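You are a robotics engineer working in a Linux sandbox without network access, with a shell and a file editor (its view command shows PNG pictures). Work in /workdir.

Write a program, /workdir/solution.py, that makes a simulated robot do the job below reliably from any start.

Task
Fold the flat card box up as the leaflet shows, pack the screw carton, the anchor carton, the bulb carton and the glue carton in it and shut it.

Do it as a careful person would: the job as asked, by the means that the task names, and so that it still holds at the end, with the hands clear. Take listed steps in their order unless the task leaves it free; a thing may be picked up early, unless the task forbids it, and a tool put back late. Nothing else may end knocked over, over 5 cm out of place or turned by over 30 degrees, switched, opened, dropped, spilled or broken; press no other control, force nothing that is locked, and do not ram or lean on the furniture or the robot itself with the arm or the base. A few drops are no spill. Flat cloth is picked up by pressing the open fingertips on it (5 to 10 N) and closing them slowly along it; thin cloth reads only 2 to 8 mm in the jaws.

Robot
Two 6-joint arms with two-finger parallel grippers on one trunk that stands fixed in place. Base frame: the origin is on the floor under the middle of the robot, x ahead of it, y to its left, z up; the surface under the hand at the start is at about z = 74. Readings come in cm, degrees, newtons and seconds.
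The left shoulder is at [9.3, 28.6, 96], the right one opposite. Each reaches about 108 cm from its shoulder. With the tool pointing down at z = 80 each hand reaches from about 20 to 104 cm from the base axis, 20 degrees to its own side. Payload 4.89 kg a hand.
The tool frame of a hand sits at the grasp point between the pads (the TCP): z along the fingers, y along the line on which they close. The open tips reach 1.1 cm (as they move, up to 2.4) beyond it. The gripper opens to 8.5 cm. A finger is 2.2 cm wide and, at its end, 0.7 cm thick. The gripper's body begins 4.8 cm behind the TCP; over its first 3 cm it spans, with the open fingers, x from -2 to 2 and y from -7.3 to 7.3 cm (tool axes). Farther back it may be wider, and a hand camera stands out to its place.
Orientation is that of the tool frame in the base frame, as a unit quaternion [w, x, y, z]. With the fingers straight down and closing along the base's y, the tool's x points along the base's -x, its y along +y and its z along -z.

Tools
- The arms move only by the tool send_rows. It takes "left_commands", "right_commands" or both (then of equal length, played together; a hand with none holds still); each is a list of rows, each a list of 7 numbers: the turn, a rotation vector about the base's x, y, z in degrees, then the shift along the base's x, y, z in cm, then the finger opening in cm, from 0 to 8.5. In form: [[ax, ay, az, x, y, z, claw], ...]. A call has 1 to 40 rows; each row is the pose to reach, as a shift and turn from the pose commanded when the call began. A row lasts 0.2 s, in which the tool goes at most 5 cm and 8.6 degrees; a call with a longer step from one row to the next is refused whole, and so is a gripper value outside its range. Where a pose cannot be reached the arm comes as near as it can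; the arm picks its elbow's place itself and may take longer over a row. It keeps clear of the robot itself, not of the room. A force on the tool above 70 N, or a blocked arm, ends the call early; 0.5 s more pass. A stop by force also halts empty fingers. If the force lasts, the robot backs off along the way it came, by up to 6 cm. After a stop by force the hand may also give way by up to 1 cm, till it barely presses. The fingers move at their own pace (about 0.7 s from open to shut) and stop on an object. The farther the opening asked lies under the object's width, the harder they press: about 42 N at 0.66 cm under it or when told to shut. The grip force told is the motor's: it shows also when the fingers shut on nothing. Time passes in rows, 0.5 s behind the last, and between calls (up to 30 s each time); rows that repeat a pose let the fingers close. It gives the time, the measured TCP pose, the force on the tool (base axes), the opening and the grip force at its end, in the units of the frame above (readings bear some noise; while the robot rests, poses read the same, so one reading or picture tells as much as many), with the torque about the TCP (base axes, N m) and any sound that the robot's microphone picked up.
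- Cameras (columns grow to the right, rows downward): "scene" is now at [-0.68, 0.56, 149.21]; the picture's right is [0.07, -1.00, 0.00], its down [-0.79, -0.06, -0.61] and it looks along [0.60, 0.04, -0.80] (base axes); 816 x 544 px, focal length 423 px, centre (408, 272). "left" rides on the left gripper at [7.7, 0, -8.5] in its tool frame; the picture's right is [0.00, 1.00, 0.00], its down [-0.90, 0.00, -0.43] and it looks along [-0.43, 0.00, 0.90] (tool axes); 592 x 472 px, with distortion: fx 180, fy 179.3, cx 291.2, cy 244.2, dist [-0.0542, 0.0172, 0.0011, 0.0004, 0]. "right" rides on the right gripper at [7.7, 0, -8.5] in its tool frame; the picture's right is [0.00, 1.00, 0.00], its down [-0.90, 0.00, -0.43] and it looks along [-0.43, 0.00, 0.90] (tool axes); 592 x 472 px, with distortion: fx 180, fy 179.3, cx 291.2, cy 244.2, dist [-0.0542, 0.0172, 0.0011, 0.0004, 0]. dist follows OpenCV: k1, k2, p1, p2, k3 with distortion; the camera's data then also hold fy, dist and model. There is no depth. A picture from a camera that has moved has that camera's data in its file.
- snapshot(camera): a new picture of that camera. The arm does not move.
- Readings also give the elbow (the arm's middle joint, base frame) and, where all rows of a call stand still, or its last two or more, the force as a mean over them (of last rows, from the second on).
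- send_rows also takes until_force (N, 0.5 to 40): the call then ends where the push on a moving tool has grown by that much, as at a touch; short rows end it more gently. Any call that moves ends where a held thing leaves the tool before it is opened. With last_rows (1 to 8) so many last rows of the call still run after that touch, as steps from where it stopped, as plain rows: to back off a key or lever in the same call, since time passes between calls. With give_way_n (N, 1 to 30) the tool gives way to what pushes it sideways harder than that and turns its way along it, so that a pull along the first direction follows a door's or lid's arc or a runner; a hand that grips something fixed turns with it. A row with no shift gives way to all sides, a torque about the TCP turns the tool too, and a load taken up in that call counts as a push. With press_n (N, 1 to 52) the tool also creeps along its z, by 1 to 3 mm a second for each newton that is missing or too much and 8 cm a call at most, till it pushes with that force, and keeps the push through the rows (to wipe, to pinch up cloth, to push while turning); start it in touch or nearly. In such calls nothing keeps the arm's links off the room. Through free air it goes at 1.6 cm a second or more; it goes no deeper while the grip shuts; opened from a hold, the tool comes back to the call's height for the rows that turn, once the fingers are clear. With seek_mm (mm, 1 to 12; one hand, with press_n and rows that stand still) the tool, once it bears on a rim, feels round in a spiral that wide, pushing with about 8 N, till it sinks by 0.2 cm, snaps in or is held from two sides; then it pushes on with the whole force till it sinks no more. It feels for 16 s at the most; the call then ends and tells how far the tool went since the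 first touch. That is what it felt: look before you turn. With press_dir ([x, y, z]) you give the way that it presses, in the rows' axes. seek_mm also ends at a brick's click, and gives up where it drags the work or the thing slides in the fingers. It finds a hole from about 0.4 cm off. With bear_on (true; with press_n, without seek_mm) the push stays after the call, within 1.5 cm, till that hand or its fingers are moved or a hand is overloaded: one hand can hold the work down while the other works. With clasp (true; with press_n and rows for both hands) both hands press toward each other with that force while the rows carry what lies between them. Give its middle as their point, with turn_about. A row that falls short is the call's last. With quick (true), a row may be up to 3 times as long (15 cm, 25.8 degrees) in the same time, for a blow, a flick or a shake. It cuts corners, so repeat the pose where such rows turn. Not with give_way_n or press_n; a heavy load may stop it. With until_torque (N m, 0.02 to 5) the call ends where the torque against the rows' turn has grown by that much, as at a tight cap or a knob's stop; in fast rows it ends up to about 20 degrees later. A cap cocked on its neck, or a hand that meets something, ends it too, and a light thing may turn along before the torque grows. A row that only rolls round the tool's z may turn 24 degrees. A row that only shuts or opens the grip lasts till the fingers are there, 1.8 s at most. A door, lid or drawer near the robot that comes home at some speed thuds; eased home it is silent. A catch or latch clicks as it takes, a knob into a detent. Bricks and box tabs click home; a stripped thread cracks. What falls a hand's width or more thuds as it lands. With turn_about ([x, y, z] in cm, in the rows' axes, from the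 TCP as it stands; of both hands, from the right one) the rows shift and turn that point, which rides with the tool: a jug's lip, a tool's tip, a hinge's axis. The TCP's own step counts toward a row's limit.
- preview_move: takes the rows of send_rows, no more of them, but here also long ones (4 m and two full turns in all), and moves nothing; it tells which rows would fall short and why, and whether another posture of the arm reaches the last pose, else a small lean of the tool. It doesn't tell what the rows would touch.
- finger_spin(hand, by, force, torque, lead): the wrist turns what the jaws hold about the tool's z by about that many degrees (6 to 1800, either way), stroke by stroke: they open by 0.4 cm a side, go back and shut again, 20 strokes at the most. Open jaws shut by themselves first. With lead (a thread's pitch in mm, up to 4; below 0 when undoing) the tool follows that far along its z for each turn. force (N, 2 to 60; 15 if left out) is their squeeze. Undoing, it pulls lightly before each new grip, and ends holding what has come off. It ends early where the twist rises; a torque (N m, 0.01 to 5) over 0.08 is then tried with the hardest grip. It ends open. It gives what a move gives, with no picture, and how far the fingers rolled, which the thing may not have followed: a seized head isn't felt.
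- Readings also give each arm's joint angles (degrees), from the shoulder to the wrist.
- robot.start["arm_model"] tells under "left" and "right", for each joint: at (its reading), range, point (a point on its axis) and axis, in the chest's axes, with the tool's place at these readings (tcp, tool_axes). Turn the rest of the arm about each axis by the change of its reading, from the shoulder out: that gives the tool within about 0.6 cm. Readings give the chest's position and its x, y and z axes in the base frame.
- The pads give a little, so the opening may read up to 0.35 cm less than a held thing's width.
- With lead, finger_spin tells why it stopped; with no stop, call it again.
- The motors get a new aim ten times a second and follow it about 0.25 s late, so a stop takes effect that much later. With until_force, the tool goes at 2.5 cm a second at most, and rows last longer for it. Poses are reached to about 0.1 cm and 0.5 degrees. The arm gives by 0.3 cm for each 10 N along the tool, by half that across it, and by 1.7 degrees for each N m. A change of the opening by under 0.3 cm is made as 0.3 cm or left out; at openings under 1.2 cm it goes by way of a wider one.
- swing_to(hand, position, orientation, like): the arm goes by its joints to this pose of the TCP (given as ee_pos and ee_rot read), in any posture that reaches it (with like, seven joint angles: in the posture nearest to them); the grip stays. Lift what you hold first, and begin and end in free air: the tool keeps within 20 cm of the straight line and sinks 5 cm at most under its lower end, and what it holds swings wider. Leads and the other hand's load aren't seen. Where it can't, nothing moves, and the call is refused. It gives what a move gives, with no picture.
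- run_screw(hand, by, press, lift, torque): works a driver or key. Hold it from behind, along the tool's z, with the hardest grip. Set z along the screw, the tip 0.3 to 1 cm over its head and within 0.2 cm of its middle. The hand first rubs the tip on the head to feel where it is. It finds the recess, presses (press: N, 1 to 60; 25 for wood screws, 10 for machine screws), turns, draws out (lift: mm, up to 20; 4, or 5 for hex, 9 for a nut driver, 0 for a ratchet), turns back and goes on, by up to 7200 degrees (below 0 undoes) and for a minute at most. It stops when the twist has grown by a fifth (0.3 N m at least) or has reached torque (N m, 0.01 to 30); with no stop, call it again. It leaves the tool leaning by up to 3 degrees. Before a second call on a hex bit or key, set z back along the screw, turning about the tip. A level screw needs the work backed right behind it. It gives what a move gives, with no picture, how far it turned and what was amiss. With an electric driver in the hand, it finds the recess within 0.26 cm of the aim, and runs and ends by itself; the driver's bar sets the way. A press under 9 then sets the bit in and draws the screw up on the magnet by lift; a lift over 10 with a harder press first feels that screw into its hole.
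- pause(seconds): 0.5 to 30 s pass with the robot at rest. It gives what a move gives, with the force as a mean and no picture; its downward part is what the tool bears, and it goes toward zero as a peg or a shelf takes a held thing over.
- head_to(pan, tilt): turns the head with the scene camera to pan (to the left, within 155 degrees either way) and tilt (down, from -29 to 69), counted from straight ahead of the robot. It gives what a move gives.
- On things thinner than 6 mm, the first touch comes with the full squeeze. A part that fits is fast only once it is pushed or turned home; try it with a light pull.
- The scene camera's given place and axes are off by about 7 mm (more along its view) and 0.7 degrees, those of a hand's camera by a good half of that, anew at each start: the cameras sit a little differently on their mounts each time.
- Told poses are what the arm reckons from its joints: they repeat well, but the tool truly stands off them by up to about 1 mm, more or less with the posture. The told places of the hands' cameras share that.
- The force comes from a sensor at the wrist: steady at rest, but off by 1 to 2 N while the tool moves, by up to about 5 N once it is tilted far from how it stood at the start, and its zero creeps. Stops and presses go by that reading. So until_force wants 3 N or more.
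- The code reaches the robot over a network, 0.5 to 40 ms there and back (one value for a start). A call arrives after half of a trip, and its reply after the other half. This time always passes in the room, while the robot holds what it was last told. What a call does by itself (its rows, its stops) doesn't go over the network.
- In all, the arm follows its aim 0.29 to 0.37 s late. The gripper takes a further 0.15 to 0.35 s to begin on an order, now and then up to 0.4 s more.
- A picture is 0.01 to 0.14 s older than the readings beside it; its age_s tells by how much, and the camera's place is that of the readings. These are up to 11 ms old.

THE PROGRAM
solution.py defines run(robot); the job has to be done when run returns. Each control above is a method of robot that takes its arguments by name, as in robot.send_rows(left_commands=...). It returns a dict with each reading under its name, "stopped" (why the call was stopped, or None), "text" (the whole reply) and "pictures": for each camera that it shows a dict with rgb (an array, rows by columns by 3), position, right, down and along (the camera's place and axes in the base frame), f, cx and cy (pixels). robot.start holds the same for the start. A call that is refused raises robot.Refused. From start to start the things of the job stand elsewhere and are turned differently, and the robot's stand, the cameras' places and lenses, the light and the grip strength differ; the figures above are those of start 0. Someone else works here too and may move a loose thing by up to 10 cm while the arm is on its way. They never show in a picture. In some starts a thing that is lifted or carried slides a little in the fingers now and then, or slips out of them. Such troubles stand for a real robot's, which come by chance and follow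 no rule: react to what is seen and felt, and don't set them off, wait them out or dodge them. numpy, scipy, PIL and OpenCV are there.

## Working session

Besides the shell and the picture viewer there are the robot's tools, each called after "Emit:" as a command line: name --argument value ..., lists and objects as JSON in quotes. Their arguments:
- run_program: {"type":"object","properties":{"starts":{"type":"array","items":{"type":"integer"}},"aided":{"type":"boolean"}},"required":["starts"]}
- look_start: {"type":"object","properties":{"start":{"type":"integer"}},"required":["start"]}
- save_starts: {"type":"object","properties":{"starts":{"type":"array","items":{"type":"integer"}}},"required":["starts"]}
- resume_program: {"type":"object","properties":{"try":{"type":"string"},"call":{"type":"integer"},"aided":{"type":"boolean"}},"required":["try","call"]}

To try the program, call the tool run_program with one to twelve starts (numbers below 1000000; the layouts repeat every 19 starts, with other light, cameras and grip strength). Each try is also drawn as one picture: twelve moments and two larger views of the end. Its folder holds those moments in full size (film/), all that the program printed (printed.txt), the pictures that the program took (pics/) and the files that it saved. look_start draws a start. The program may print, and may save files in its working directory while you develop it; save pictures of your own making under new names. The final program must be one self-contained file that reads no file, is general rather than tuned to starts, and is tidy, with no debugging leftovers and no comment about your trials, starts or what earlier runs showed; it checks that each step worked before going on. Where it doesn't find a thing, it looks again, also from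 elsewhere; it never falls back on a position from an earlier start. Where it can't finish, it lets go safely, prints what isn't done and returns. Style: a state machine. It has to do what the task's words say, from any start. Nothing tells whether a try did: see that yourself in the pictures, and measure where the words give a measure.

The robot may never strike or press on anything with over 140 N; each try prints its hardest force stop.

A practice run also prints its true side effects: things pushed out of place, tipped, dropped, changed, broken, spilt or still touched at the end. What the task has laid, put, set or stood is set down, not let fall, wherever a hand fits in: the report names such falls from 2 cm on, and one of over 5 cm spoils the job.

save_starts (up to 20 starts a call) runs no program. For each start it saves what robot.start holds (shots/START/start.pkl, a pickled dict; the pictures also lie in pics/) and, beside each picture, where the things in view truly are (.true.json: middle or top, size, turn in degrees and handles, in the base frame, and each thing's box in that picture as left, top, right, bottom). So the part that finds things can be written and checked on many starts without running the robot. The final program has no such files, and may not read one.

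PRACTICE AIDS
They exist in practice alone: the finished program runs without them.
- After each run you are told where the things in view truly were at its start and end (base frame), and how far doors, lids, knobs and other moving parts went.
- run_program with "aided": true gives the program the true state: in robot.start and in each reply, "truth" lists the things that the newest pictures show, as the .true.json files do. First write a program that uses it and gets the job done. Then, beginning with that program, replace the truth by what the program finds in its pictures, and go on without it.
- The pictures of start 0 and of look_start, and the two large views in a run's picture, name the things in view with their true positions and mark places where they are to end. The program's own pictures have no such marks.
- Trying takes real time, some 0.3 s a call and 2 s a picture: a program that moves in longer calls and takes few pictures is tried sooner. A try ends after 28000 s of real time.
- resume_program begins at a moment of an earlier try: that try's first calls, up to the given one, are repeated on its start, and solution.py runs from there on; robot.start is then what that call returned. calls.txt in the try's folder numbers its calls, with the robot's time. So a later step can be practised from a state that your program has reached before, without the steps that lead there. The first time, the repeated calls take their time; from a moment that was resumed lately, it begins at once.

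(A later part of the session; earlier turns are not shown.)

```bash
cd /workdir/dev; ls; wc -l src/*; cat build.py; cat src/z_debug.py
```

```text
L
a.txt
all.png
b.txt
build.py
cam.py
e0.py
e1.py
e_back.py
e_carry.py
e_close.py
e_front.py
e_raise.py
e_roll.py
ed.py
lay.py
lib0.py
m.png
m2.png
mont.py
prim.py
src
src_044
t1.py
t2.py
t3.py
t4.py
vt.py
x
  112 src/a_model.py
  177 src/b_vision.py
  199 src/c_table.py
   92 src/d_arms.py
  482 src/e_skills.py
  278 src/f_job.py
   91 src/z_debug.py
 1431 total
"""build.py [final] [cheat] [peek] [stop=state] [resume=run:state[:k]]"""
import sys,glob,re,pickle,base64,zlib
A=dict((a.split('=')+[True])[:2] for a in sys.argv[1:])
s=''.join(open(f).read() for f in sorted(glob.glob('/workdir/dev/src/[a-y]_*.py')))
if 'final' in A:
    s=re.sub(r'\n    def (note|peek)\(self, \*a\):\n        pass\n','',s); s=re.sub(r'\n *self\.(note|peek)\(.*','',s)
else:
    names=sorted({'find_blank'}|{n for n in re.findall(r"'([a-z_]+)'",s[s.index('class Job'):]) if f'def {n}(self)' in s}); R=None; off=0
    if 'resume' in A:
        r,st,*k=A['resume'].split(':'); d=glob.glob(f'/workdir/runs/{r}*')[0] if '_' not in r else f'/workdir/runs/{r}'
        off,name,blob=[x for x in pickle.load(open(d+'/dev.pkl','rb'))[1] if x[1]==st][int(k[0]) if k else 0]
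        R=(A.get('as','exp' if 'exp' in A else name),base64.b64encode(zlib.compress(blob)).decode()); print('resume',d,'call',off)
    s+=f"\nCHEAT={'cheat' in A}; PEEK={'peek' in A}; VERBOSE={'verbose' in A}; STOP={A.get('stop')!r}; OFFSET={off}; STATE_NAMES={names}\nRESUME={R!r}\n"+open('/workdir/dev/src/z_debug.py').read()
if 'exp' in A: s+='\n'+open(f"/workdir/dev/x/{A['exp']}.py").read()+'\nJob.exp=exp\n'
open('/workdir/solution.py','w').write(s); compile(s,'solution.py','exec')

# ================================================================ development hook
import pickle, base64, traceback
SHORT = {('side',1):('left side','S+'),('side',-1):('right side','S-'),('front ear',1):('left front ear','FE+'),('front ear',-1):('right front ear','FE-'),
 ('back ear',1):('left back ear','BE+'),('back ear',-1):('right back ear','BE-'),'front wall':('front wall','FW'),'wall top':('wall top','WT'),'inner wall':('inner wall','IW'),
 'back wall':('back wall','BW'),'lid':('lid','LID'),('wing',1):('left lid wing','W+'),('wing',-1):('right lid wing','W-'),'flap':('lid flap','LF')}
def fmt(v):
    if isinstance(v,np.ndarray): return '('+','.join(f'{x:.2f}'.rstrip('0').rstrip('.') if abs(x)<1 else f'{x:.1f}' for x in v)+')'
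    if isinstance(v,Carton): return fmt(np.array(v.place))+f' f{v.foot:.1f} h{v.size[2]} m{v.miss:.2f}'
    return f'{v:.2f}' if isinstance(v,float) else str(v)
def print(*a):
    with open('log.txt','a') as f: f.write(' '.join(map(fmt,a))+'\n')
def true_place(T):
    b=T['flat card box']; yaw=(b['yaw']+360)%360-180
    M={'left side':(9.15,0),'right side':(-9.15,0),'front wall':(0,9.65),'back wall':(0,-9.65)}
    A=[(0,0)];B=[b['centre'][:2]]
    if b['tilt']>4:
        M={'back wall':(0,-9.65),'lid':(0,-14.77),'lid flap':(0,-33.06)}; A=[(0,-9.65+9.65*cos(b['tilt']))]
    for k,m in M.items():
        if 'flat card box '+k in T: A.append(m);B.append(T['flat card box '+k]['pivot'][:2])
    A=np.array(A,float);B=np.array(B,float)
    if len(A)>2:
        a=A-A.mean(0);bb=B-B.mean(0); yaw=np.degrees(np.arctan2((a[:,0]*bb[:,1]-a[:,1]*bb[:,0]).sum(),(a*bb).sum()))
    return np.r_[B.mean(0)-placed([*A.mean(0),0],(0,0,yaw))[:2],yaw]
class Spy:
    def __init__(s,robot): s.r=robot; s.start=robot.start; s.Refused=robot.Refused; s.n=OFFSET; s.T={}; s.shots=[]; s.clock=0
    def __getattr__(s,k):
        def f(**kw):
            rep=getattr(s.r,k)(**kw); s.n+=1; s.clock=rep.get('clock',s.clock)
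            if k=='snapshot':
                c=kw['camera']; s.T.update({t['name']:t for t in rep.get('truth',[])}); s.shots.append((s.n,c,{a:b for a,b in rep['pictures'][c].items() if a!='rgb'},rep.get('truth',[])))
            extra=[l[:130] for l in rep['text'].split('\n') if l.startswith(('heard','stopped')) or 'reach' in l]
            extra=[l for l in extra if not('until_force' in kw and l.startswith('stopped') and 'limit' not in l and 'held' not in l) and not('held thing' in l and not VERBOSE)]
            if extra: print('   !',f'#{s.n}',extra)
            return rep
        return f
LOOKS=[]; STATES=[]; LAST={}; SEEN={}; MIS=[0]
_mis=Belief.mismatch
def _m(s,v): MIS.append(_mis(s,v)); return MIS[-1]
Belief.mismatch=_m
def folds_of(T): return {k:T['flat card box '+n]['now'] for k,(n,_) in SHORT.items() if 'flat card box '+n in T}
def changed(T):
    F=folds_of(T); out=' '.join(f'{SHORT[k][1]}={a:.0f}' for k,a in F.items() if abs(a-LAST.get(k,0))>1.4)
    LAST.update({k:a for k,a in F.items() if abs(a-LAST.get(k,0))>1.4}); return out
def off(job,T):
    if 'flat card box' not in T: return ''
    d=true_place(T)-job.belief['place']; d[:2]=placed([*d[:2],0],(0,0,-job.belief['place'][2]))[:2]; t=T['flat card box']['tilt']
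    return 'off'+fmt(d)+(f' tilt{t}' if t else '')
Plain=Job
class Job(Plain):
    def note(s,*a): print('  ',*a)
    def peek(s,tag,cams=('left','right')):
        if not PEEK: return
        s.robot.T={}
        for c in cams: s.view(c)
        r=s.arms.reply; print('  .',tag,f'#{s.robot.n}','L',s.force('left').round(),r['left_width'],'R',s.force('right').round(),r['right_width'],changed(s.robot.T),off(s,s.robot.T))
    def look(s,*unsure,**kw):
        s.robot.T={}; n=len(s.robot.shots); before=dict(s.belief); err=None; out=None
        try: out=super().look(*unsure,**kw)
        except Trouble as e: err=e
        T=s.robot.T; LOOKS.append((before,unsure,s.robot.shots[n:],dict(s.belief)))
        F=folds_of(T); print('  look',f'#{s.robot.n}',s.belief['place'],off(s,T),f'm{MIS[-1]:.2f}',*[f'{SHORT[k][1]}={s.belief[k]:.0f}'+(f'/{F[k]:.0f}' if abs(F.get(k,s.belief[k])-s.belief[k])>2.5 else '') for k in SHORT if (k in unsure and abs(s.belief[k]-SEEN.get(k,0))>4) or abs(F.get(k,s.belief[k])-s.belief[k])>8],err or ''); SEEN.update({k:s.belief[k] for k in unsure}); changed(T)
        if CHEAT:
            s.belief.update(folds_of(T))
            if 'flat card box' in T and np.abs(true_place(T)-s.belief['place'])[:2].max()>0.3: s.belief['place']=true_place(T)
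        elif err: raise err
        return out
def wrap(name):
    def f(s):
        if not STATES or STATES[-1][1]!=name: print(f'== {name} #{s.robot.n} t={s.robot.clock:.0f}')
        STATES.append((s.robot.n,name,pickle.dumps(({k:v for k,v in s.__dict__.items() if k not in('robot','arms','belief','room')},dict(s.belief),s.room and {k:(v.astype(np.float16) if getattr(v,'ndim',0)==2 else v) for k,v in s.room.__dict__.items()},{h:s.arms.aim[h].opening for h in HANDS}))))
        if name==STOP: raise SystemExit
        return getattr(Plain,name)(s)
    return f
for _n in STATE_NAMES: setattr(Job,_n,wrap(_n))
plain_run=run
def run(robot):
    spy=Spy(robot)
    if RESUME:
        import zlib
        name,blob=RESUME; d,b,room,op=pickle.loads(zlib.decompress(base64.b64decode(blob)))
        def first(s):
            s.__dict__.update(d); s.belief.update(b); s.room=Room.__new__(Room); s.room.__dict__.update({k:(v.astype(float) if getattr(v,'ndim',0)==2 else v) for k,v in room.items()})
            for h in HANDS: s.arms.aim[h]=s.arms.aim[h]._replace(opening=op[h])
            return name
        Job.find_blank=first
    try: plain_run(spy)
    except SystemExit: pass
    except Exception: print(traceback.format_exc()[-330:])
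    print('END',f'#{spy.n} t={spy.clock:.0f}')
    pickle.dump((LOOKS,STATES,spy.shots),open('dev.pkl','wb'))
```

```bash
cd /workdir/dev; cat src/a_model.py src/f_job.py
```

```text
"""Folds the flat card box up, packs the four cartons in it and shuts it.

Lengths are in cm, angles in degrees, forces in newtons. The box frame has its origin on the table
under the middle of the box's floor: u points away from the robot, v from the lid to the front wall.
"""
from collections import Counter, namedtuple

import cv2
import numpy as np
from scipy import ndimage, optimize, signal
from scipy.spatial.transform import Rotation

X, Y, Z = np.eye(3)
TABLE = 74.0
NEAR, FAR = -1, 1


class Trouble(Exception):
    """A step did not work out."""


def sin(angle):
    return np.sin(np.radians(angle))


def cos(angle):
    return np.cos(np.radians(angle))


def about(axis, angle):
    return Rotation.from_rotvec(np.multiply(axis, angle), degrees=True)


def ramp(value, start, end):
    """0 at start, 1 at end, and level beyond them."""
    return np.clip((value - start) / (end - start), 0, 1)


def placed(points, place, height=TABLE):
    """Points of a thing that stands at place (x, y, yaw), in the base frame."""
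    c, s = cos(place[2]), sin(place[2])
    return np.asarray(points, float) @ [[c, s, 0], [-s, c, 0], [0, 0, 1]] + [place[0], place[1], height]


def along(corners, spacing):
    """Evenly spread points on a line through corners (u, v), and the line's direction at each."""
    points, ways = [], []
    corners = np.c_[corners, np.zeros(len(corners))]
    for a, b in zip(corners, corners[1:]):
        length = np.linalg.norm(b - a)
        count = int(np.ceil(length / spacing))
        points += [a + (b - a) * (k + 0.5) / count for k in range(count)]
        ways += [(b - a) / length] * count
    return np.array(points), np.array(ways)


# ---------------------------------------------------------------- the box and the goods

CARD = 0.3
Panel = namedtuple('Panel', 'parent crease out length outline')


def mirrored(*half):
    return [*half, *[(-u, v) for u, v in half[::-1]]]


def blank_panels():
    """The flat blank: each panel's parent, a point of its crease, its way out from there, its outline."""
    panels = {
        'floor': Panel(None, (0, 0), Y, 0, mirrored((9.15, 9.65), (9.15, -9.65))),
        'front wall': Panel('floor', (0, 9.65), Y, 5.1, mirrored((9.3, 14.75), (9.3, 9.65))),
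        'wall top': Panel('front wall', (0, 14.75), Y, 0.65, mirrored((8.95, 15.4), (8.95, 14.75))),
        'inner wall': Panel('wall top', (0, 15.4), Y, 4.95, mirrored(
            (3.4, 20.35), (3.5, 20.65), (6.6, 20.65), (6.7, 20.35), (8.65, 20.35), (8.95, 15.4))),
        'back wall': Panel('floor', (0, -9.65), -Y, 5.12, mirrored((9.3, -9.65), (9.3, -14.77))),
        'lid': Panel('back wall', (0, -14.77), -Y, 18.3, mirrored((8.75, -14.77), (8.75, -33.06))),
        'flap': Panel('lid', (0, -33.06), -Y, 4.25, mirrored((8.2, -33.06), (7.0, -37.3))),
    }
    for s in (NEAR, FAR):
        panels['side', s] = Panel('floor', (9.15 * s, 0), X * s, 5.15, [
            (u * s, v) for u, v in ((9.15, 9.35), (14.3, 9.35), (14.3, -9.35), (9.15, -9.35))])
        for name, end in (('front ear', 1), ('back ear', -1)):
            panels[name, s] = Panel(('side', s), (0, 9.35 * end), Y * end, 5.9, [
                (u * s, v * end) for u, v in ((9.4, 9.35), (14.05, 9.35), (14.05, 13.3), (13, 15.25), (9.4, 15.25))])
        panels['wing', s] = Panel('lid', (8.7 * s, 0), X * s, 4.3, [
            (u * s, v) for u, v in ((8.7, -15.3), (9.6, -15.45), (10.5, -16.1), (11.3, -17.1), (12.1, -18.4),
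                                    (13.0, -20.1), (13.0, -30.75), (8.7, -32.4))])
    return panels


PANELS = blank_panels()
SIDES = [('side', NEAR), ('side', FAR)]
EARS = [(name, s) for name in ('front ear', 'back ear') for s in (NEAR, FAR)]
EDGES = {name: along(panel.outline + panel.outline[:1], 0.7) for name, panel in PANELS.items()}
CARTONS = {'screw': (6.0, 4.0, 2.0), 'anchor': (6.0, 4.0, 2.0), 'bulb': (7.0, 2.6, 2.6), 'glue': (7.5, 2.8, 1.8)}
BOARD = (11.0, 29.0, 0.9)


def folded(folds):
    """For each panel the matrix and shift that take it from the flat blank to where these folds put it."""
    frames = {None: (np.eye(3), np.zeros(3))}
    for name, panel in PANELS.items():
        matrix, shift = frames[panel.parent]
        if folds[name]:
            pivot = np.array([*panel.crease, CARD / 2])
            turned = matrix @ about(np.cross(panel.out, Z), folds[name]).as_matrix()
            matrix, shift = turned, shift + (matrix - turned) @ pivot
        frames[name] = matrix, shift
    level, origin = frames[folds['lying on']]
    return {name: (level.T @ matrix, level.T @ (shift - origin)) for name, (matrix, shift) in frames.items()}


# ---------------------------------------------------------------- the job

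# The states in their order: what each brings about, and how often it may act before the job is given up.
STATES = {
    'find_blank': ('finding the blank', 4),
    'make_room': ('sliding the blank to where there is room', 12),
    'fold_sides': ('folding the sides up', 8),
    'fold_ears': ('folding the ears in', 7),
    'raise_front': ('raising the front wall', 5),
    'roll_front': ('rolling the front wall over and locking it', 5),
    'raise_back': ('raising the back wall', 8),
    'fold_lid_panels': ("folding the lid's wings and flap", 16),
    'pack': ('packing the four cartons', 28),
    'shut': ('shutting the lid', 5),
}
SETBACKS = 20

# The lid's panels: the least fold that lets each enter the tray, the room it needs, and how it is overfolded.
LID_PANELS = {
    ('wing', FAR): (86, FAR_WING, (-26, -Y, 166, 5)),
    'flap': (52, FAR_WING, (0, -X, 120, 4)),
    ('wing', NEAR): (86, NEAR_WING, (-26, -Y, 166, 5)),
}


class Job(Packer):
    """The states. Each names the next if its step is seen to be done; else it acts, looks, and names itself."""

    def __init__(self, robot):
        super().__init__(robot)
        self.visits = Counter()
        self.locked = False

    def find_blank(self):
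        self.park(*HANDS)
        self.belief = Belief()
        if self.visits['find_blank'] > 1:
            self.robot.head_to(pan=(-20, 15, -5)[self.visits['find_blank'] % 3], tilt=55)
        views = [self.view('scene')]
        self.belief['place'] = GRID.mean((0, 1))
        self.belief['place'] = TopView(views[0], self.belief).find_box(self.belief['place'])
        for hand, spots in (('right', ((-24, 17, -X), (6, 14, -X), (-6, 19, -Y), (-24, 11, -Y))),
                            ('left', ((8, 13, -X), (-8, 20, -X), (-6, 19, Y), (8, 10, Y)))):
            for v, height, camera in spots:
                self.go(hand, self.pose((1, v, height), hanging(camera), 8.5), dwell=0.4)
                views.append(self.view(hand))
            self.park(hand)
        self.belief.fit(views[1:], {'place': (2, 2, 3)}, (24, 16, 8))
        self.belief.fit(views[:1], {'scene': 2 * MOUNT_DOUBT}, (18, 10))
        agreeing, _ = self.belief.fit(views, {'place': (1, 1, 2), 'scene': MOUNT_DOUBT, 'left': MOUNT_DOUBT,
                                              'right': MOUNT_DOUBT}, (14, 8, 4, 3))
        self.note('agree', agreeing)
        if agreeing < 900:
            raise Trouble('the cameras do not agree on where the blank lies')
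        self.belief.update({('hue', view.camera): self.belief.card_hue(view) for view in views})
        self.room = Room(TopView(views[0], self.belief))
        return 'make_room'

    def blank_has_room(self, slack):
        return self.room.will_do(FLAT_BLANK, self.belief['place'], self.room.best_place(FLAT_BLANK, HANDY), slack)

    def make_room(self):
        if self.belief['front wall'] > 15 or self.blank_has_room(0.6):
            return 'fold_sides'
        self.stand_back(left=14, right=-14)
        self.slide_blank(self.room.best_place(FLAT_BLANK, HANDY))
        self.stand_back(left=6, right=-16)
        self.look()
        return 'make_room'

    def fold_sides(self):
        low = [name for name in SIDES if self.belief[name] < 86]
        if not low:
            return 'fold_ears'
        if not self.blank_has_room(1.5):
            return 'make_room'
        self.stand_back(left=6, right=-16)
        self.hold('left', (-2 * low[0][1], 6, CARD))
        self.overfold(low[0], -3, -Y, 168, 5)
        self.let_go('left')
        self.stand_back(left=6, right=-16)
        self.look(*SIDES, *EARS)
        return 'fold_sides'

    def fold_ears(self):
        loose = [name for name in EARS if self.belief[name] < 72]
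        if not loose or self.belief['front wall'] > 30:
            return 'raise_front'
        if not self.blank_has_room(1.5):
            return 'make_room'
        hand, holder, end = ('left', 'right', 1) if loose[0][0] == 'front ear' else ('right', 'left', -1)
        self.stand_back(left=13, right=-13)
        self.hold(holder, (0, -4 * end, CARD))
        for name, s in loose:
            if name == loose[0][0]:
                self.sweep_ear(hand, s, end, 154, 4)
                self.belief[name, s] = 89
        self.let_go(holder)
        self.stand_back(left=13, right=-13)
        self.look(*SIDES, *EARS)
        return 'fold_ears'

    def raise_front(self):
        if self.belief['front wall'] > 30:
            return 'roll_front'
        if not self.blank_has_room(1.5):
            return 'make_room'
        self.stand_back(left=18, right=-13)
        self.hold('right', (0, -5, CARD))
        self.crease_front()
        self.belief.update({'front wall': 51, 'wall top': 45, 'inner wall': 15})
        self.let_go('right')
        self.stand_back(left=18, right=-13)
        self.look('front wall', 'inner wall')
        return 'raise_front'

    def roll_front(self):
        if self.locked:
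            return 'raise_back'
        self.hold('right', (0, -5, CARD))
        clicked = self.roll_over()
        if clicked:
            self.hold('left', WALL_TOP, 30, 25)
            self.bear('left', 25, 3)
            self.peek('press', ['left'])
            self.belief.set_fold('front wall', 90)
        self.let_go(*HANDS)
        self.stand_back(left=16, right=-16)
        self.look('front wall')
        self.locked = self.belief['front wall'] > 66
        if self.locked:
            self.belief.update(dict.fromkeys([*SIDES, 'front wall', 'wall top', 'inner wall'], 90))
        return 'roll_front'

    def look_at_lid(self, *unsure):
        """Looks at the box with its lid out; a hand that holds the lid flat goes on holding it."""
        if self.belief['lying on'] == 'lid':
            self.stand_back(right=-36)
        else:
            self.stand_back(24, right=-40)
            self.stand_back(left=6)
        self.look('back wall', *unsure)

    def set_tray_down(self):
        if self.belief['lying on'] == 'lid':
            self.stand_back(24, right=-40)
            self.release_lid()
            self.look_at_lid(*LID_PANELS)

    def give_tray_room(self, needs):
        """Slides the tray to where these needs are met. Tells whether it had to."""
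        goal = self.room.best_place(needs, self.belief['place'])
        if self.room.will_do(needs, self.belief['place'], goal, 1.2):
            return False
        self.note('goal', goal, self.room.margins(needs, [goal, self.belief['place']]).min(0))
        self.set_tray_down()
        self.slide_tray(needs, goal)
        self.look_at_lid()
        return True

    def raise_back(self):
        if self.belief['back wall'] > 11:
            return 'fold_lid_panels'
        if not self.give_tray_room(FAR_WING):
            self.stand_back(right=-30)
            self.hold('left', (0, 5, CARD))
            self.swing_lid(*((70, 0.7) if self.belief['flap'] > 52 else (100, 0.25)))
            self.let_go('left')
            self.look_at_lid('flap')
        return 'raise_back'

    def fold_lid_panels(self):
        flat = [name for name, (least, _, _) in LID_PANELS.items() if self.belief[name] < least]
        if not flat or self.stowed:
            self.set_tray_down()
            return 'pack' if self.belief['back wall'] > 11 else 'raise_back'
        _, needs, way = LID_PANELS[flat[0]]
        if not self.give_tray_room(needs):
            if self.belief['lying on'] == 'floor':
                self.press_lid()
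                self.look_at_lid()
            self.overfold(flat[0], *way)
            self.look_at_lid(flat[0])
        return 'fold_lid_panels'

    def pack(self):
        missing = [name for name in SLOTS if name not in self.stowed]
        if not missing:
            return 'shut'
        name = missing[0]
        carton = self.locate(name)
        outline = self.outline(carton)
        if ((outline > STOWAGE[0]) & (outline < STOWAGE[1])).all() and carton.size[2] < 4.5:
            self.stowed[name] = outline
        elif self.in_box(carton.place):
            self.nudge_carton(name, carton)
        else:
            self.move_carton(name, carton)
        return 'pack'

    def shut(self):
        if self.belief['back wall'] + self.belief['lid'] > 176:
            return 'done'
        self.hold('left', WALL_TOP, 30, 25)
        swing = [arc(crease_of('back wall'), -Y, 21.5, t) for t in np.linspace(self.belief['back wall'] - 7, 90, 10)]
        swing += [back_of_lid(75, 12), back_of_lid(60, 9), back_of_lid(45, 7)]
        self.go('right', self.over('right', self.behind_lid(swing[0] - 5 * Y), 24))
        self.go('right', [self.behind_lid(point) for point in swing])
        self.go('left', self.arms.shifted('left', self.box_turn().apply(Y + 2 * Z)), step=1, dwell=0.2)
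        self.arms.settle('left')
        self.go('left', self.tucking(15, 9.5), dwell=0.6)
        self.belief.update({'back wall': 90, 'lid': 42})
        self.look('lid', 'flap')
        self.go('right', [self.straddling(angle) for angle in (35, 25, 16)], step=0.5, dwell=0.4)
        self.belief['lid'] = 70
        self.look('lid', 'flap')
        self.go('right', self.straddling(16))
        self.go('left', [self.tucking(10.5, 8.6), self.tucking(9.2, 7.9), self.tucking(8.05, 7.55)], step=0.4, dwell=0.4)
        self.peek('tuck')
        self.go('right', self.straddling(10), step=0.2, dwell=0.4)
        self.peek('10')
        self.go('left', self.tucking(12, 9.5), step=1)
        self.go('right', self.straddling(0), step=0.2, dwell=1)
        self.peek('0')
        self.go('right', self.arms.shifted('right', self.box_turn().apply(5 * Z - 3 * Y)), step=1)
        self.belief.update({'lid': 90, 'flap': 90})
        self.stand_back(left=18, right=-22)
        self.look('lid', 'flap')
        return 'shut'

    def recover(self):
        """Lets go, finds the box and its folds anew, and names the state to go on from."""
        self.back_off()
        if not self.room:
            return 'find_blank'
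        self.belief['place'] = TopView(self.view('scene'), self.belief).find_box(self.belief['place'])
        if self.locked:
            self.stand_back(26, left=18, right=-36)
            self.look('back wall', 'lid', *LID_PANELS)
            return 'raise_back'
        self.stand_back(14, left=13, right=-13)
        self.look(*SIDES, *EARS, 'front wall')
        return 'make_room'

    def back_off(self):
        self.arms.move({hand: self.arms.shifted(hand, opening=min(self.arms.measured(hand).opening + 1.5, 8.5))
                        for hand in HANDS}, dwell=0.6)
        self.let_go(*HANDS)
        self.let_go(*HANDS)
        self.belief['lying on'] = 'floor'
        self.park(*HANDS)

    def note(self, *a):
        pass

    def peek(self, *a):
        pass


def run(robot):
    job, state, step = Job(robot), 'find_blank', 'find_blank'
    while state != 'done':
        step = state if state in STATES else step
        job.visits[state] += 1
        if job.visits['recover'] > SETBACKS or job.visits[step] > STATES[step][1] + job.visits['recover']:
            print('Not done:', ', '.join(STATES[name][0] for name in list(STATES)[list(STATES).index(step):]))
            break
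        try:
            state = getattr(job, state)()
        except (Trouble, robot.Refused) as trouble:
            print(f'Setback in {STATES[step][0]}: {trouble}')
            state = 'recover'
    else:
        print('The box is folded, packed and shut.')
    try:
        job.back_off()
    except (Trouble, robot.Refused) as trouble:
        print('The hands could not be taken clear:', trouble)
```

```bash
cd /workdir/dev; cat src/d_arms.py src/e_skills.py | head -330
```

```text
# ---------------------------------------------------------------- moving

HANDS = ('left', 'right')
ROWS_A_SECOND = 5
Pose = namedtuple('Pose', 'tcp turn opening')


def finger_reach(opening):
    """How far the fingertips stand beyond the TCP: they swing on links as they open."""
    return np.sqrt(5.75 ** 2 - (opening / 2 - 0.57) ** 2) - 3.35


def hanging(camera, toward=Y, lean=0):
    """Fingers down, the hand's camera on the given side, the wrist leaning toward a direction."""
    return about(np.cross(Z, toward), lean) * Rotation.from_matrix(np.c_[camera, np.cross(-Z, camera), -Z])


def between(a, b, share):
    swing = Rotation.from_rotvec((b.turn * a.turn.inv()).as_rotvec() * share)
    return Pose(a.tcp + (b.tcp - a.tcp) * share, swing * a.turn, a.opening + (b.opening - a.opening) * share)


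class Arms:
    """Takes the hands through base-frame poses and keeps the latest readings."""

    def __init__(self, robot):
        self.robot, self.reply = robot, robot.start
        self.aim = {hand: self.measured(hand) for hand in HANDS}
        self.clicks = 0

    def measured(self, hand):
        turn = Rotation.from_quat(np.roll(self.reply[hand + '_ee_rot'], -1))
        return Pose(np.array(self.reply[hand + '_ee_pos'], float), turn, min(self.reply[hand + '_width'], 8.5))

    def force(self, hand):
        return np.array(self.reply[hand + '_ft_force'], float)

    def settle(self, hand):
        """Takes the measured pose as the commanded one, as the robot does after a stop or a press."""
        self.aim[hand] = self.measured(hand)._replace(opening=self.aim[hand].opening)

    def shifted(self, hand, shift=0, opening=None):
        aim = self.aim[hand]
        return Pose(aim.tcp + shift, aim.turn, aim.opening if opening is None else opening)

    def rows(self, hand, path, step):
        rows = [self.aim[hand]]
        for goal in path if isinstance(path, list) else [path]:
            last = rows[-1]
            count = 1 + int(max(np.linalg.norm(goal.tcp - last.tcp) / step,
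                                np.degrees((goal.turn * last.turn.inv()).magnitude()) / 7.5,
                                abs(goal.opening - last.opening) / min(2.4, 2 * step)))
            rows += [between(last, goal, (k + 1) / count) for k in range(count)]
        return rows[1:]

    def move(self, paths, step=3.0, dwell=0.0, carrying=False, **options):
        """Runs each hand's path, step cm a row, and dwells at its end. Tells whether a touch ended it."""
        rows = {hand: self.rows(hand, path, step) for hand, path in paths.items()}
        total = max(map(len, rows.values())) + round(dwell * ROWS_A_SECOND)
        rows = {hand: poses + poses[-1:] * (total - len(poses)) for hand, poses in rows.items()}
        done = 0
        while done < total:
            part = {hand: poses[done:done + 40] for hand, poses in rows.items()}
            self.reply = self.robot.send_rows(**options, **{
                hand + '_commands': [self.command(hand, pose) for pose in poses] for hand, poses in part.items()})
            self.clicks += self.reply['text'].count('click')
            stop = self.reply['stopped'] or ('out of reach' if 'out of reach' in self.reply['text'] else None)
            lost = stop and 'held thing left' in stop
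            if lost and not carrying:
                row = int(stop.split('row ')[1].split()[0]) - 1 if 'row ' in stop else 39
                for hand, poses in part.items():
                    self.aim[hand] = poses[:row + 1][-1]
                    self.settle(hand)
                rest = {hand: poses[min(done + row, total - 1):] for hand, poses in rows.items()}
                return self.move(rest, 3.5, **options)
            for hand, poses in part.items():
                self.aim[hand] = poses[-1]
                if stop or 'press_n' in options:
                    self.settle(hand)
            if self.reply['stopped'] and not lost and 'until_force' in options:
                return True
            if stop:
                raise Trouble(f'a move ended early: {stop}')
            done += 40
        return False

    def command(self, hand, pose):
        aim = self.aim[hand]
        turn = (pose.turn * aim.turn.inv()).as_rotvec(degrees=True)
        return [float(value) for value in (*turn, *(pose.tcp - aim.tcp), np.clip(pose.opening, 0, 8.5))]


# ---------------------------------------------------------------- working on the box

OWN_SIDE = {'left': Y, 'right': -Y}
PARKED = {'left': (40, 42, 106), 'right': (40, -45, 106)}
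MOUNT_DOUBT = np.array([0.4, 0.4, 0.4, 0.5, 0.5, 0.5])
WALL_TOP = (0, 9.3, 5.7)
FINGER_WIDTH = 2.2
FINGER_GIVE = 0.35      # cm that a finger yields when it pushes on an edge
ARM_STIFFNESS = 19      # N a cm, sideways
EDGE_PUSH = 15.5        # N on a panel's edge, for friction to lift it
SLIP = np.array([1.12, 1.12, 1.3])      # how much farther the fingertips go than the card under them
SPRUNG_BACK = 0.55      # the share of a fold that stays


def arc(centre, out, radius, angle):
    """The point that has swung up by an angle from lying a radius out from the centre."""
    return np.asarray(centre, float) + radius * (out * cos(angle) + Z * sin(angle))


def crease_of(name, v=0):
    return np.array([*PANELS[name].crease, CARD / 2]) + v * Y


def back_of_lid(angle, distance):
    """A point on the lid's outer face when the back wall stands and the lid is open by this angle."""
    return arc(arc((0, -9.65, 5.3), Y, distance, angle), Y, CARD / 2, angle + 90)


class Skills:
    """Looking at the box, holding it, sliding it and folding its panels; points are in the box frame."""

    def __init__(self, robot):
        self.robot, self.arms, self.belief = robot, Arms(robot), Belief()
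        self.room = None

    # poses and readings

    def box_turn(self):
        return about(Z, self.belief['place'][2])

    def pose(self, point, turn, opening=0.0, offset=(0, 0)):
        """The pose that has the middle of the fingertips, or a spot offset from it, at a point."""
        turn = self.box_turn() * turn
        return Pose(placed(point, self.belief['place']) - turn.apply([*offset, finger_reach(opening)]), turn, opening)

    def pad(self, point, turn, opening, side):
        """The pose that has the tip of one pad, the one on the given side, at a point."""
        return self.pose(point, turn, opening, (0, np.sign(turn.apply(Y) @ side) * opening / 2))

    def flanks(self, point, turn, opening, side):
        """The pose that has both fingertips' narrow edges on the given side at a point."""
        return self.pose(point, turn, opening, (np.sign(turn.apply(X) @ side) * FINGER_WIDTH / 2, 0))

    def lag(self, hand, pose):
        """How far the hand stands off a pose."""
        return self.box_turn().inv().apply(self.arms.measured(hand).tcp - pose.tcp)

    def force(self, hand):
        return self.box_turn().inv().apply(self.arms.force(hand))

    def over(self, hand, pose, height=9):
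        """A path up, across and down to a pose."""
        def raised(p):
            return p._replace(tcp=np.maximum(p.tcp, (-np.inf, -np.inf, TABLE + height + finger_reach(0))))

        return [raised(self.arms.aim[hand]), raised(pose), pose]

    def go(self, hand, path, **options):
        return self.arms.move({hand: path}, **options)

    def come_down(self, hand, pose, height=9, **options):
        """Goes to a pose from above, and feels whether anything is in the way."""
        self.go(hand, self.over(hand, pose, height)[:2], dwell=0.2, **options)
        if self.go(hand, pose, step=0.5, until_force=8, **options) and self.lag(hand, pose)[2] > 0.3:
            raise Trouble(f'the {hand} hand met something on its way down')

    # looking

    def view(self, camera):
        return View(camera, self.robot.snapshot(camera=camera)['pictures'][camera])

    def park(self, *hands):
        self.arms.move({hand: self.over(hand, Pose(np.array(PARKED[hand], float), hanging(-X), 8.5), 26)
                        for hand in hands}, dwell=0.4)

    def stand_back(self, height=12, **where):
        """The hands go up over the box's middle line, to the v given, and look at it from their own ends."""
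        self.arms.move({hand: self.over(hand, self.pose((0, v, height), hanging(*[OWN_SIDE[hand]] * 2, 12), 8), height)
                        for hand, v in where.items()}, dwell=0.4)

    def look(self, *unsure):
        """Finds the box's place anew, and the folds of the panels named."""
        views = [self.view(camera) for camera in ('scene', *HANDS)]
        expected = dict(self.belief)
        self.belief.update_from(views, unsure)
        if self.belief.mismatch(views) > 0.14:
            self.belief.update(expected)
            self.belief['place'] = TopView(views[0], self.belief).find_box(expected['place'])
            self.belief.update_from(views, unsure)
        if self.belief.mismatch(views) > 0.14:
            self.belief.update(expected)
            raise Trouble('the box does not look as it should')

    # holding

    def holding(self, hand, point, lean=20):
        side = OWN_SIDE[hand]
        return self.flanks(np.add(point, 0.15 * Z), hanging(side, side, lean), 6, side)

    def hold(self, hand, point, lean=20, force=40):
        """Presses the box down at a point, and goes on pressing."""
        self.come_down(hand, self.holding(hand, point, lean), point[2] + 6)
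        self.bear(hand, force)

    def bear(self, hand, force, dwell=1, shift=0):
        self.go(hand, self.arms.shifted(hand, shift), step=0.2, dwell=dwell, press_n=force, press_dir=[0, 0, -1],
                bear_on=True)

    def brace(self, hand, way):
        """Has the holding hand lean against a push that is to come from that way."""
        excess = self.force(hand) * (1, 1, 0) + 7 * way
        self.bear(hand, 40, 0.2, self.box_turn().apply(excess / ARM_STIFFNESS))

    def let_go(self, *hands):
        self.arms.move({hand: self.arms.shifted(hand, 3 * Z) for hand in hands}, step=1, dwell=0.2)
        for hand in hands:
            self.arms.settle(hand)

    def slide(self, hands, needs, change, **options):
        """The hands that have the box move with it, so that its place changes by so much."""
        start = self.belief['place']

        def riding(pose, place):
            turn = about(Z, place[2] - start[2])
            return Pose(placed((0, 0, 0), place) + turn.apply(pose.tcp - placed((0, 0, 0), start)),
                        turn * pose.turn, pose.opening)

        way = self.room.way(needs, start, start + change)
        self.arms.move({hand: [riding(self.arms.aim[hand], place) for place in way] for hand in hands},
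                       dwell=0.4, **options)

    def slide_blank(self, goal):
        """Slides the blank toward a goal under both hands' fingertips."""
        self.arms.move({hand: self.over(hand, self.flanks(12.5 * side + 0.45 * Z, hanging(side, side, 8), 0, side))
                        for hand, side in OWN_SIDE.items()}, dwell=0.2)
        press = {'press_n': 8, 'press_dir': [0, 0, -1]}
        self.arms.move({hand: self.arms.shifted(hand) for hand in HANDS}, dwell=1, **press)
        change = goal - self.belief['place']
        change /= max(1, abs(change[2]) / 20, np.linalg.norm(change[:2]) / 11)
        self.slide(HANDS, FLAT_BLANK, change * SLIP, **press)
        self.belief['place'] = self.belief['place'] + change
        self.let_go(*HANDS)

    def slide_tray(self, needs, goal):
        """Slides the box to a goal by its rolled front wall."""
        self.come_down('left', self.pose((0, 9.33, 2.5), hanging(-X), 4))
        self.go('left', self.pose((0, 9.33, 2.5), hanging(-X), 1.4), dwell=0.4)
        self.go('left', self.arms.shifted('left', opening=0), dwell=0.8)
        self.slide(['left'], needs, goal - self.belief['place'])
        self.belief['place'] = goal
        self.go('left', self.arms.shifted('left', opening=4), dwell=0.6)

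    # folding

    def lift_edge(self, hand, name, crease, turn, opening, length):
        """Raises a flat panel to 60 degrees: a finger pushes on its edge toward the crease and swings up.

        The fingertip alone takes it only a little way; from there a second go has the edge on the pad."""
        out = PANELS[name].out

        def at(depth, height, swing=0):
            return self.pad(arc((*crease[:2], height), out, length, swing) - depth * out, turn, opening, out)

        self.go(hand, self.over(hand, at(-0.8, 6.5))[:2], dwell=0.4)
        idle = self.force(hand)
        self.come_down(hand, at(-0.8, 0.6), 6.5)
        height = 0.0
        if self.go(hand, at(-0.8, -0.6), step=0.12, until_force=4):
            height = self.lag(hand, at(-0.8, 0))[2] - 0.06
        if height > 0.22:
            raise Trouble('something lies beside the panel')
        depth, push = 0.2, 4
        while push < EDGE_PUSH - 1.5 and depth < 1.5:
            depth += min(0.5, (EDGE_PUSH - push) / ARM_STIFFNESS)
            self.go(hand, at(depth, height), step=0.2, dwell=0.4)
            force = self.force(hand) - idle
            push = force @ out - 0.7 * max(force[2], 0)     # less the finger's drag on the table
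        if push < 7:
            raise Trouble("the panel's edge is not where it was seen")
        slid = max(0, -self.lag(hand, at(0, height)) @ out - FINGER_GIVE)
        self.belief['place'] = self.belief['place'] - self.box_turn().apply(slid * out)
        depth -= slid
        self.go(hand, [at(depth, height, t) for t in range(2, 36, 2)], dwell=1.2)
        self.go(hand, [at(-0.4, height, 22), at(-0.4, height + 0.1)], step=0.5, dwell=0.2)
        self.go(hand, [at(depth * ramp(t, 55, 20), height + 0.1 - 1.2 * ramp(t, 25, 60), t) for t in range(0, 61, 4)],
                step=0.4)
        self.note('lift', height, depth, push, slid, self.force(hand) - idle)
        if (self.force(hand) - idle) @ out < 2:
            raise Trouble('the panel slipped off the finger')

    def pushing(self, name, v, camera, angle):
        """The pose that has a pad behind a panel when the panel is folded by this angle."""
        out = PANELS[name].out
        edge = arc(crease_of(name, v), out, PANELS[name].length, angle)
        tip = arc(arc(edge, out, -1.2, max(angle, 90)), out, CARD / 2, angle - 90)
        return self.pad(tip, hanging(camera, out, 9), 7.5, out)

    def push_up(self, name, v, camera, angle, dwell=0):
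        """The right hand gets a pad behind a panel and folds it up by an angle, while the left one holds."""
        panel = PANELS[name]
        start = 60 if self.belief[name] < 20 else max(self.belief[name] - 25, 17)
        path = [self.pushing(name, v, camera, t) for t in np.linspace(start, angle, 2 + int(angle - start) // 7)]
        if self.belief[name] < 20:
            self.brace('left', panel.out)
            self.lift_edge('right', name, crease_of(name, v), hanging(camera, panel.out, 9), 7.5, panel.length)
        else:
            self.come_down('right', path[0])
        self.go('right', path, dwell=dwell)

    def overfold(self, name, v, camera, angle, dwell):
        """Folds a panel far enough past its place for it to stand there when it has sprung back."""
        self.push_up(name, v, camera, angle, dwell)
        self.note('over', self.force('right'))
        self.go('right', [self.pushing(name, v, camera, t) for t in np.linspace(angle, 0.42 * angle, 8)])
        self.go('right', self.arms.shifted('right', 4 * Z))
        self.belief.set_fold(name, SPRUNG_BACK * angle)

    def sweep_ear(self, hand, s, end, angle, dwell):
        """One finger sweeps the ear round from outside while the other backs the side wall."""
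        turn = hanging(OWN_SIDE[hand])
        path = [self.pose((s * u, end * v, 2.6), turn) for u, v in ((13.6, 10.3), (12.6, 12), (11, 13.4))]
        for t in np.linspace(0, angle, 12):
            inner = 9.15 - 3.6 * sin(t) + CARD / 2 * cos(t)
            outer = np.interp(t, (0, 20, 100, 125), (9.3, 10.3, 10.3, 9.3))
            v = 9.3 + 3.6 * cos(t) + CARD / 2 * sin(t) + FINGER_WIDTH / 2
            path.append(self.pose((s * (inner + outer) / 2, end * v, 2.6), turn, outer - inner))
        self.come_down(hand, path[0], 7)
        self.go(hand, path[1:], dwell=dwell)
```

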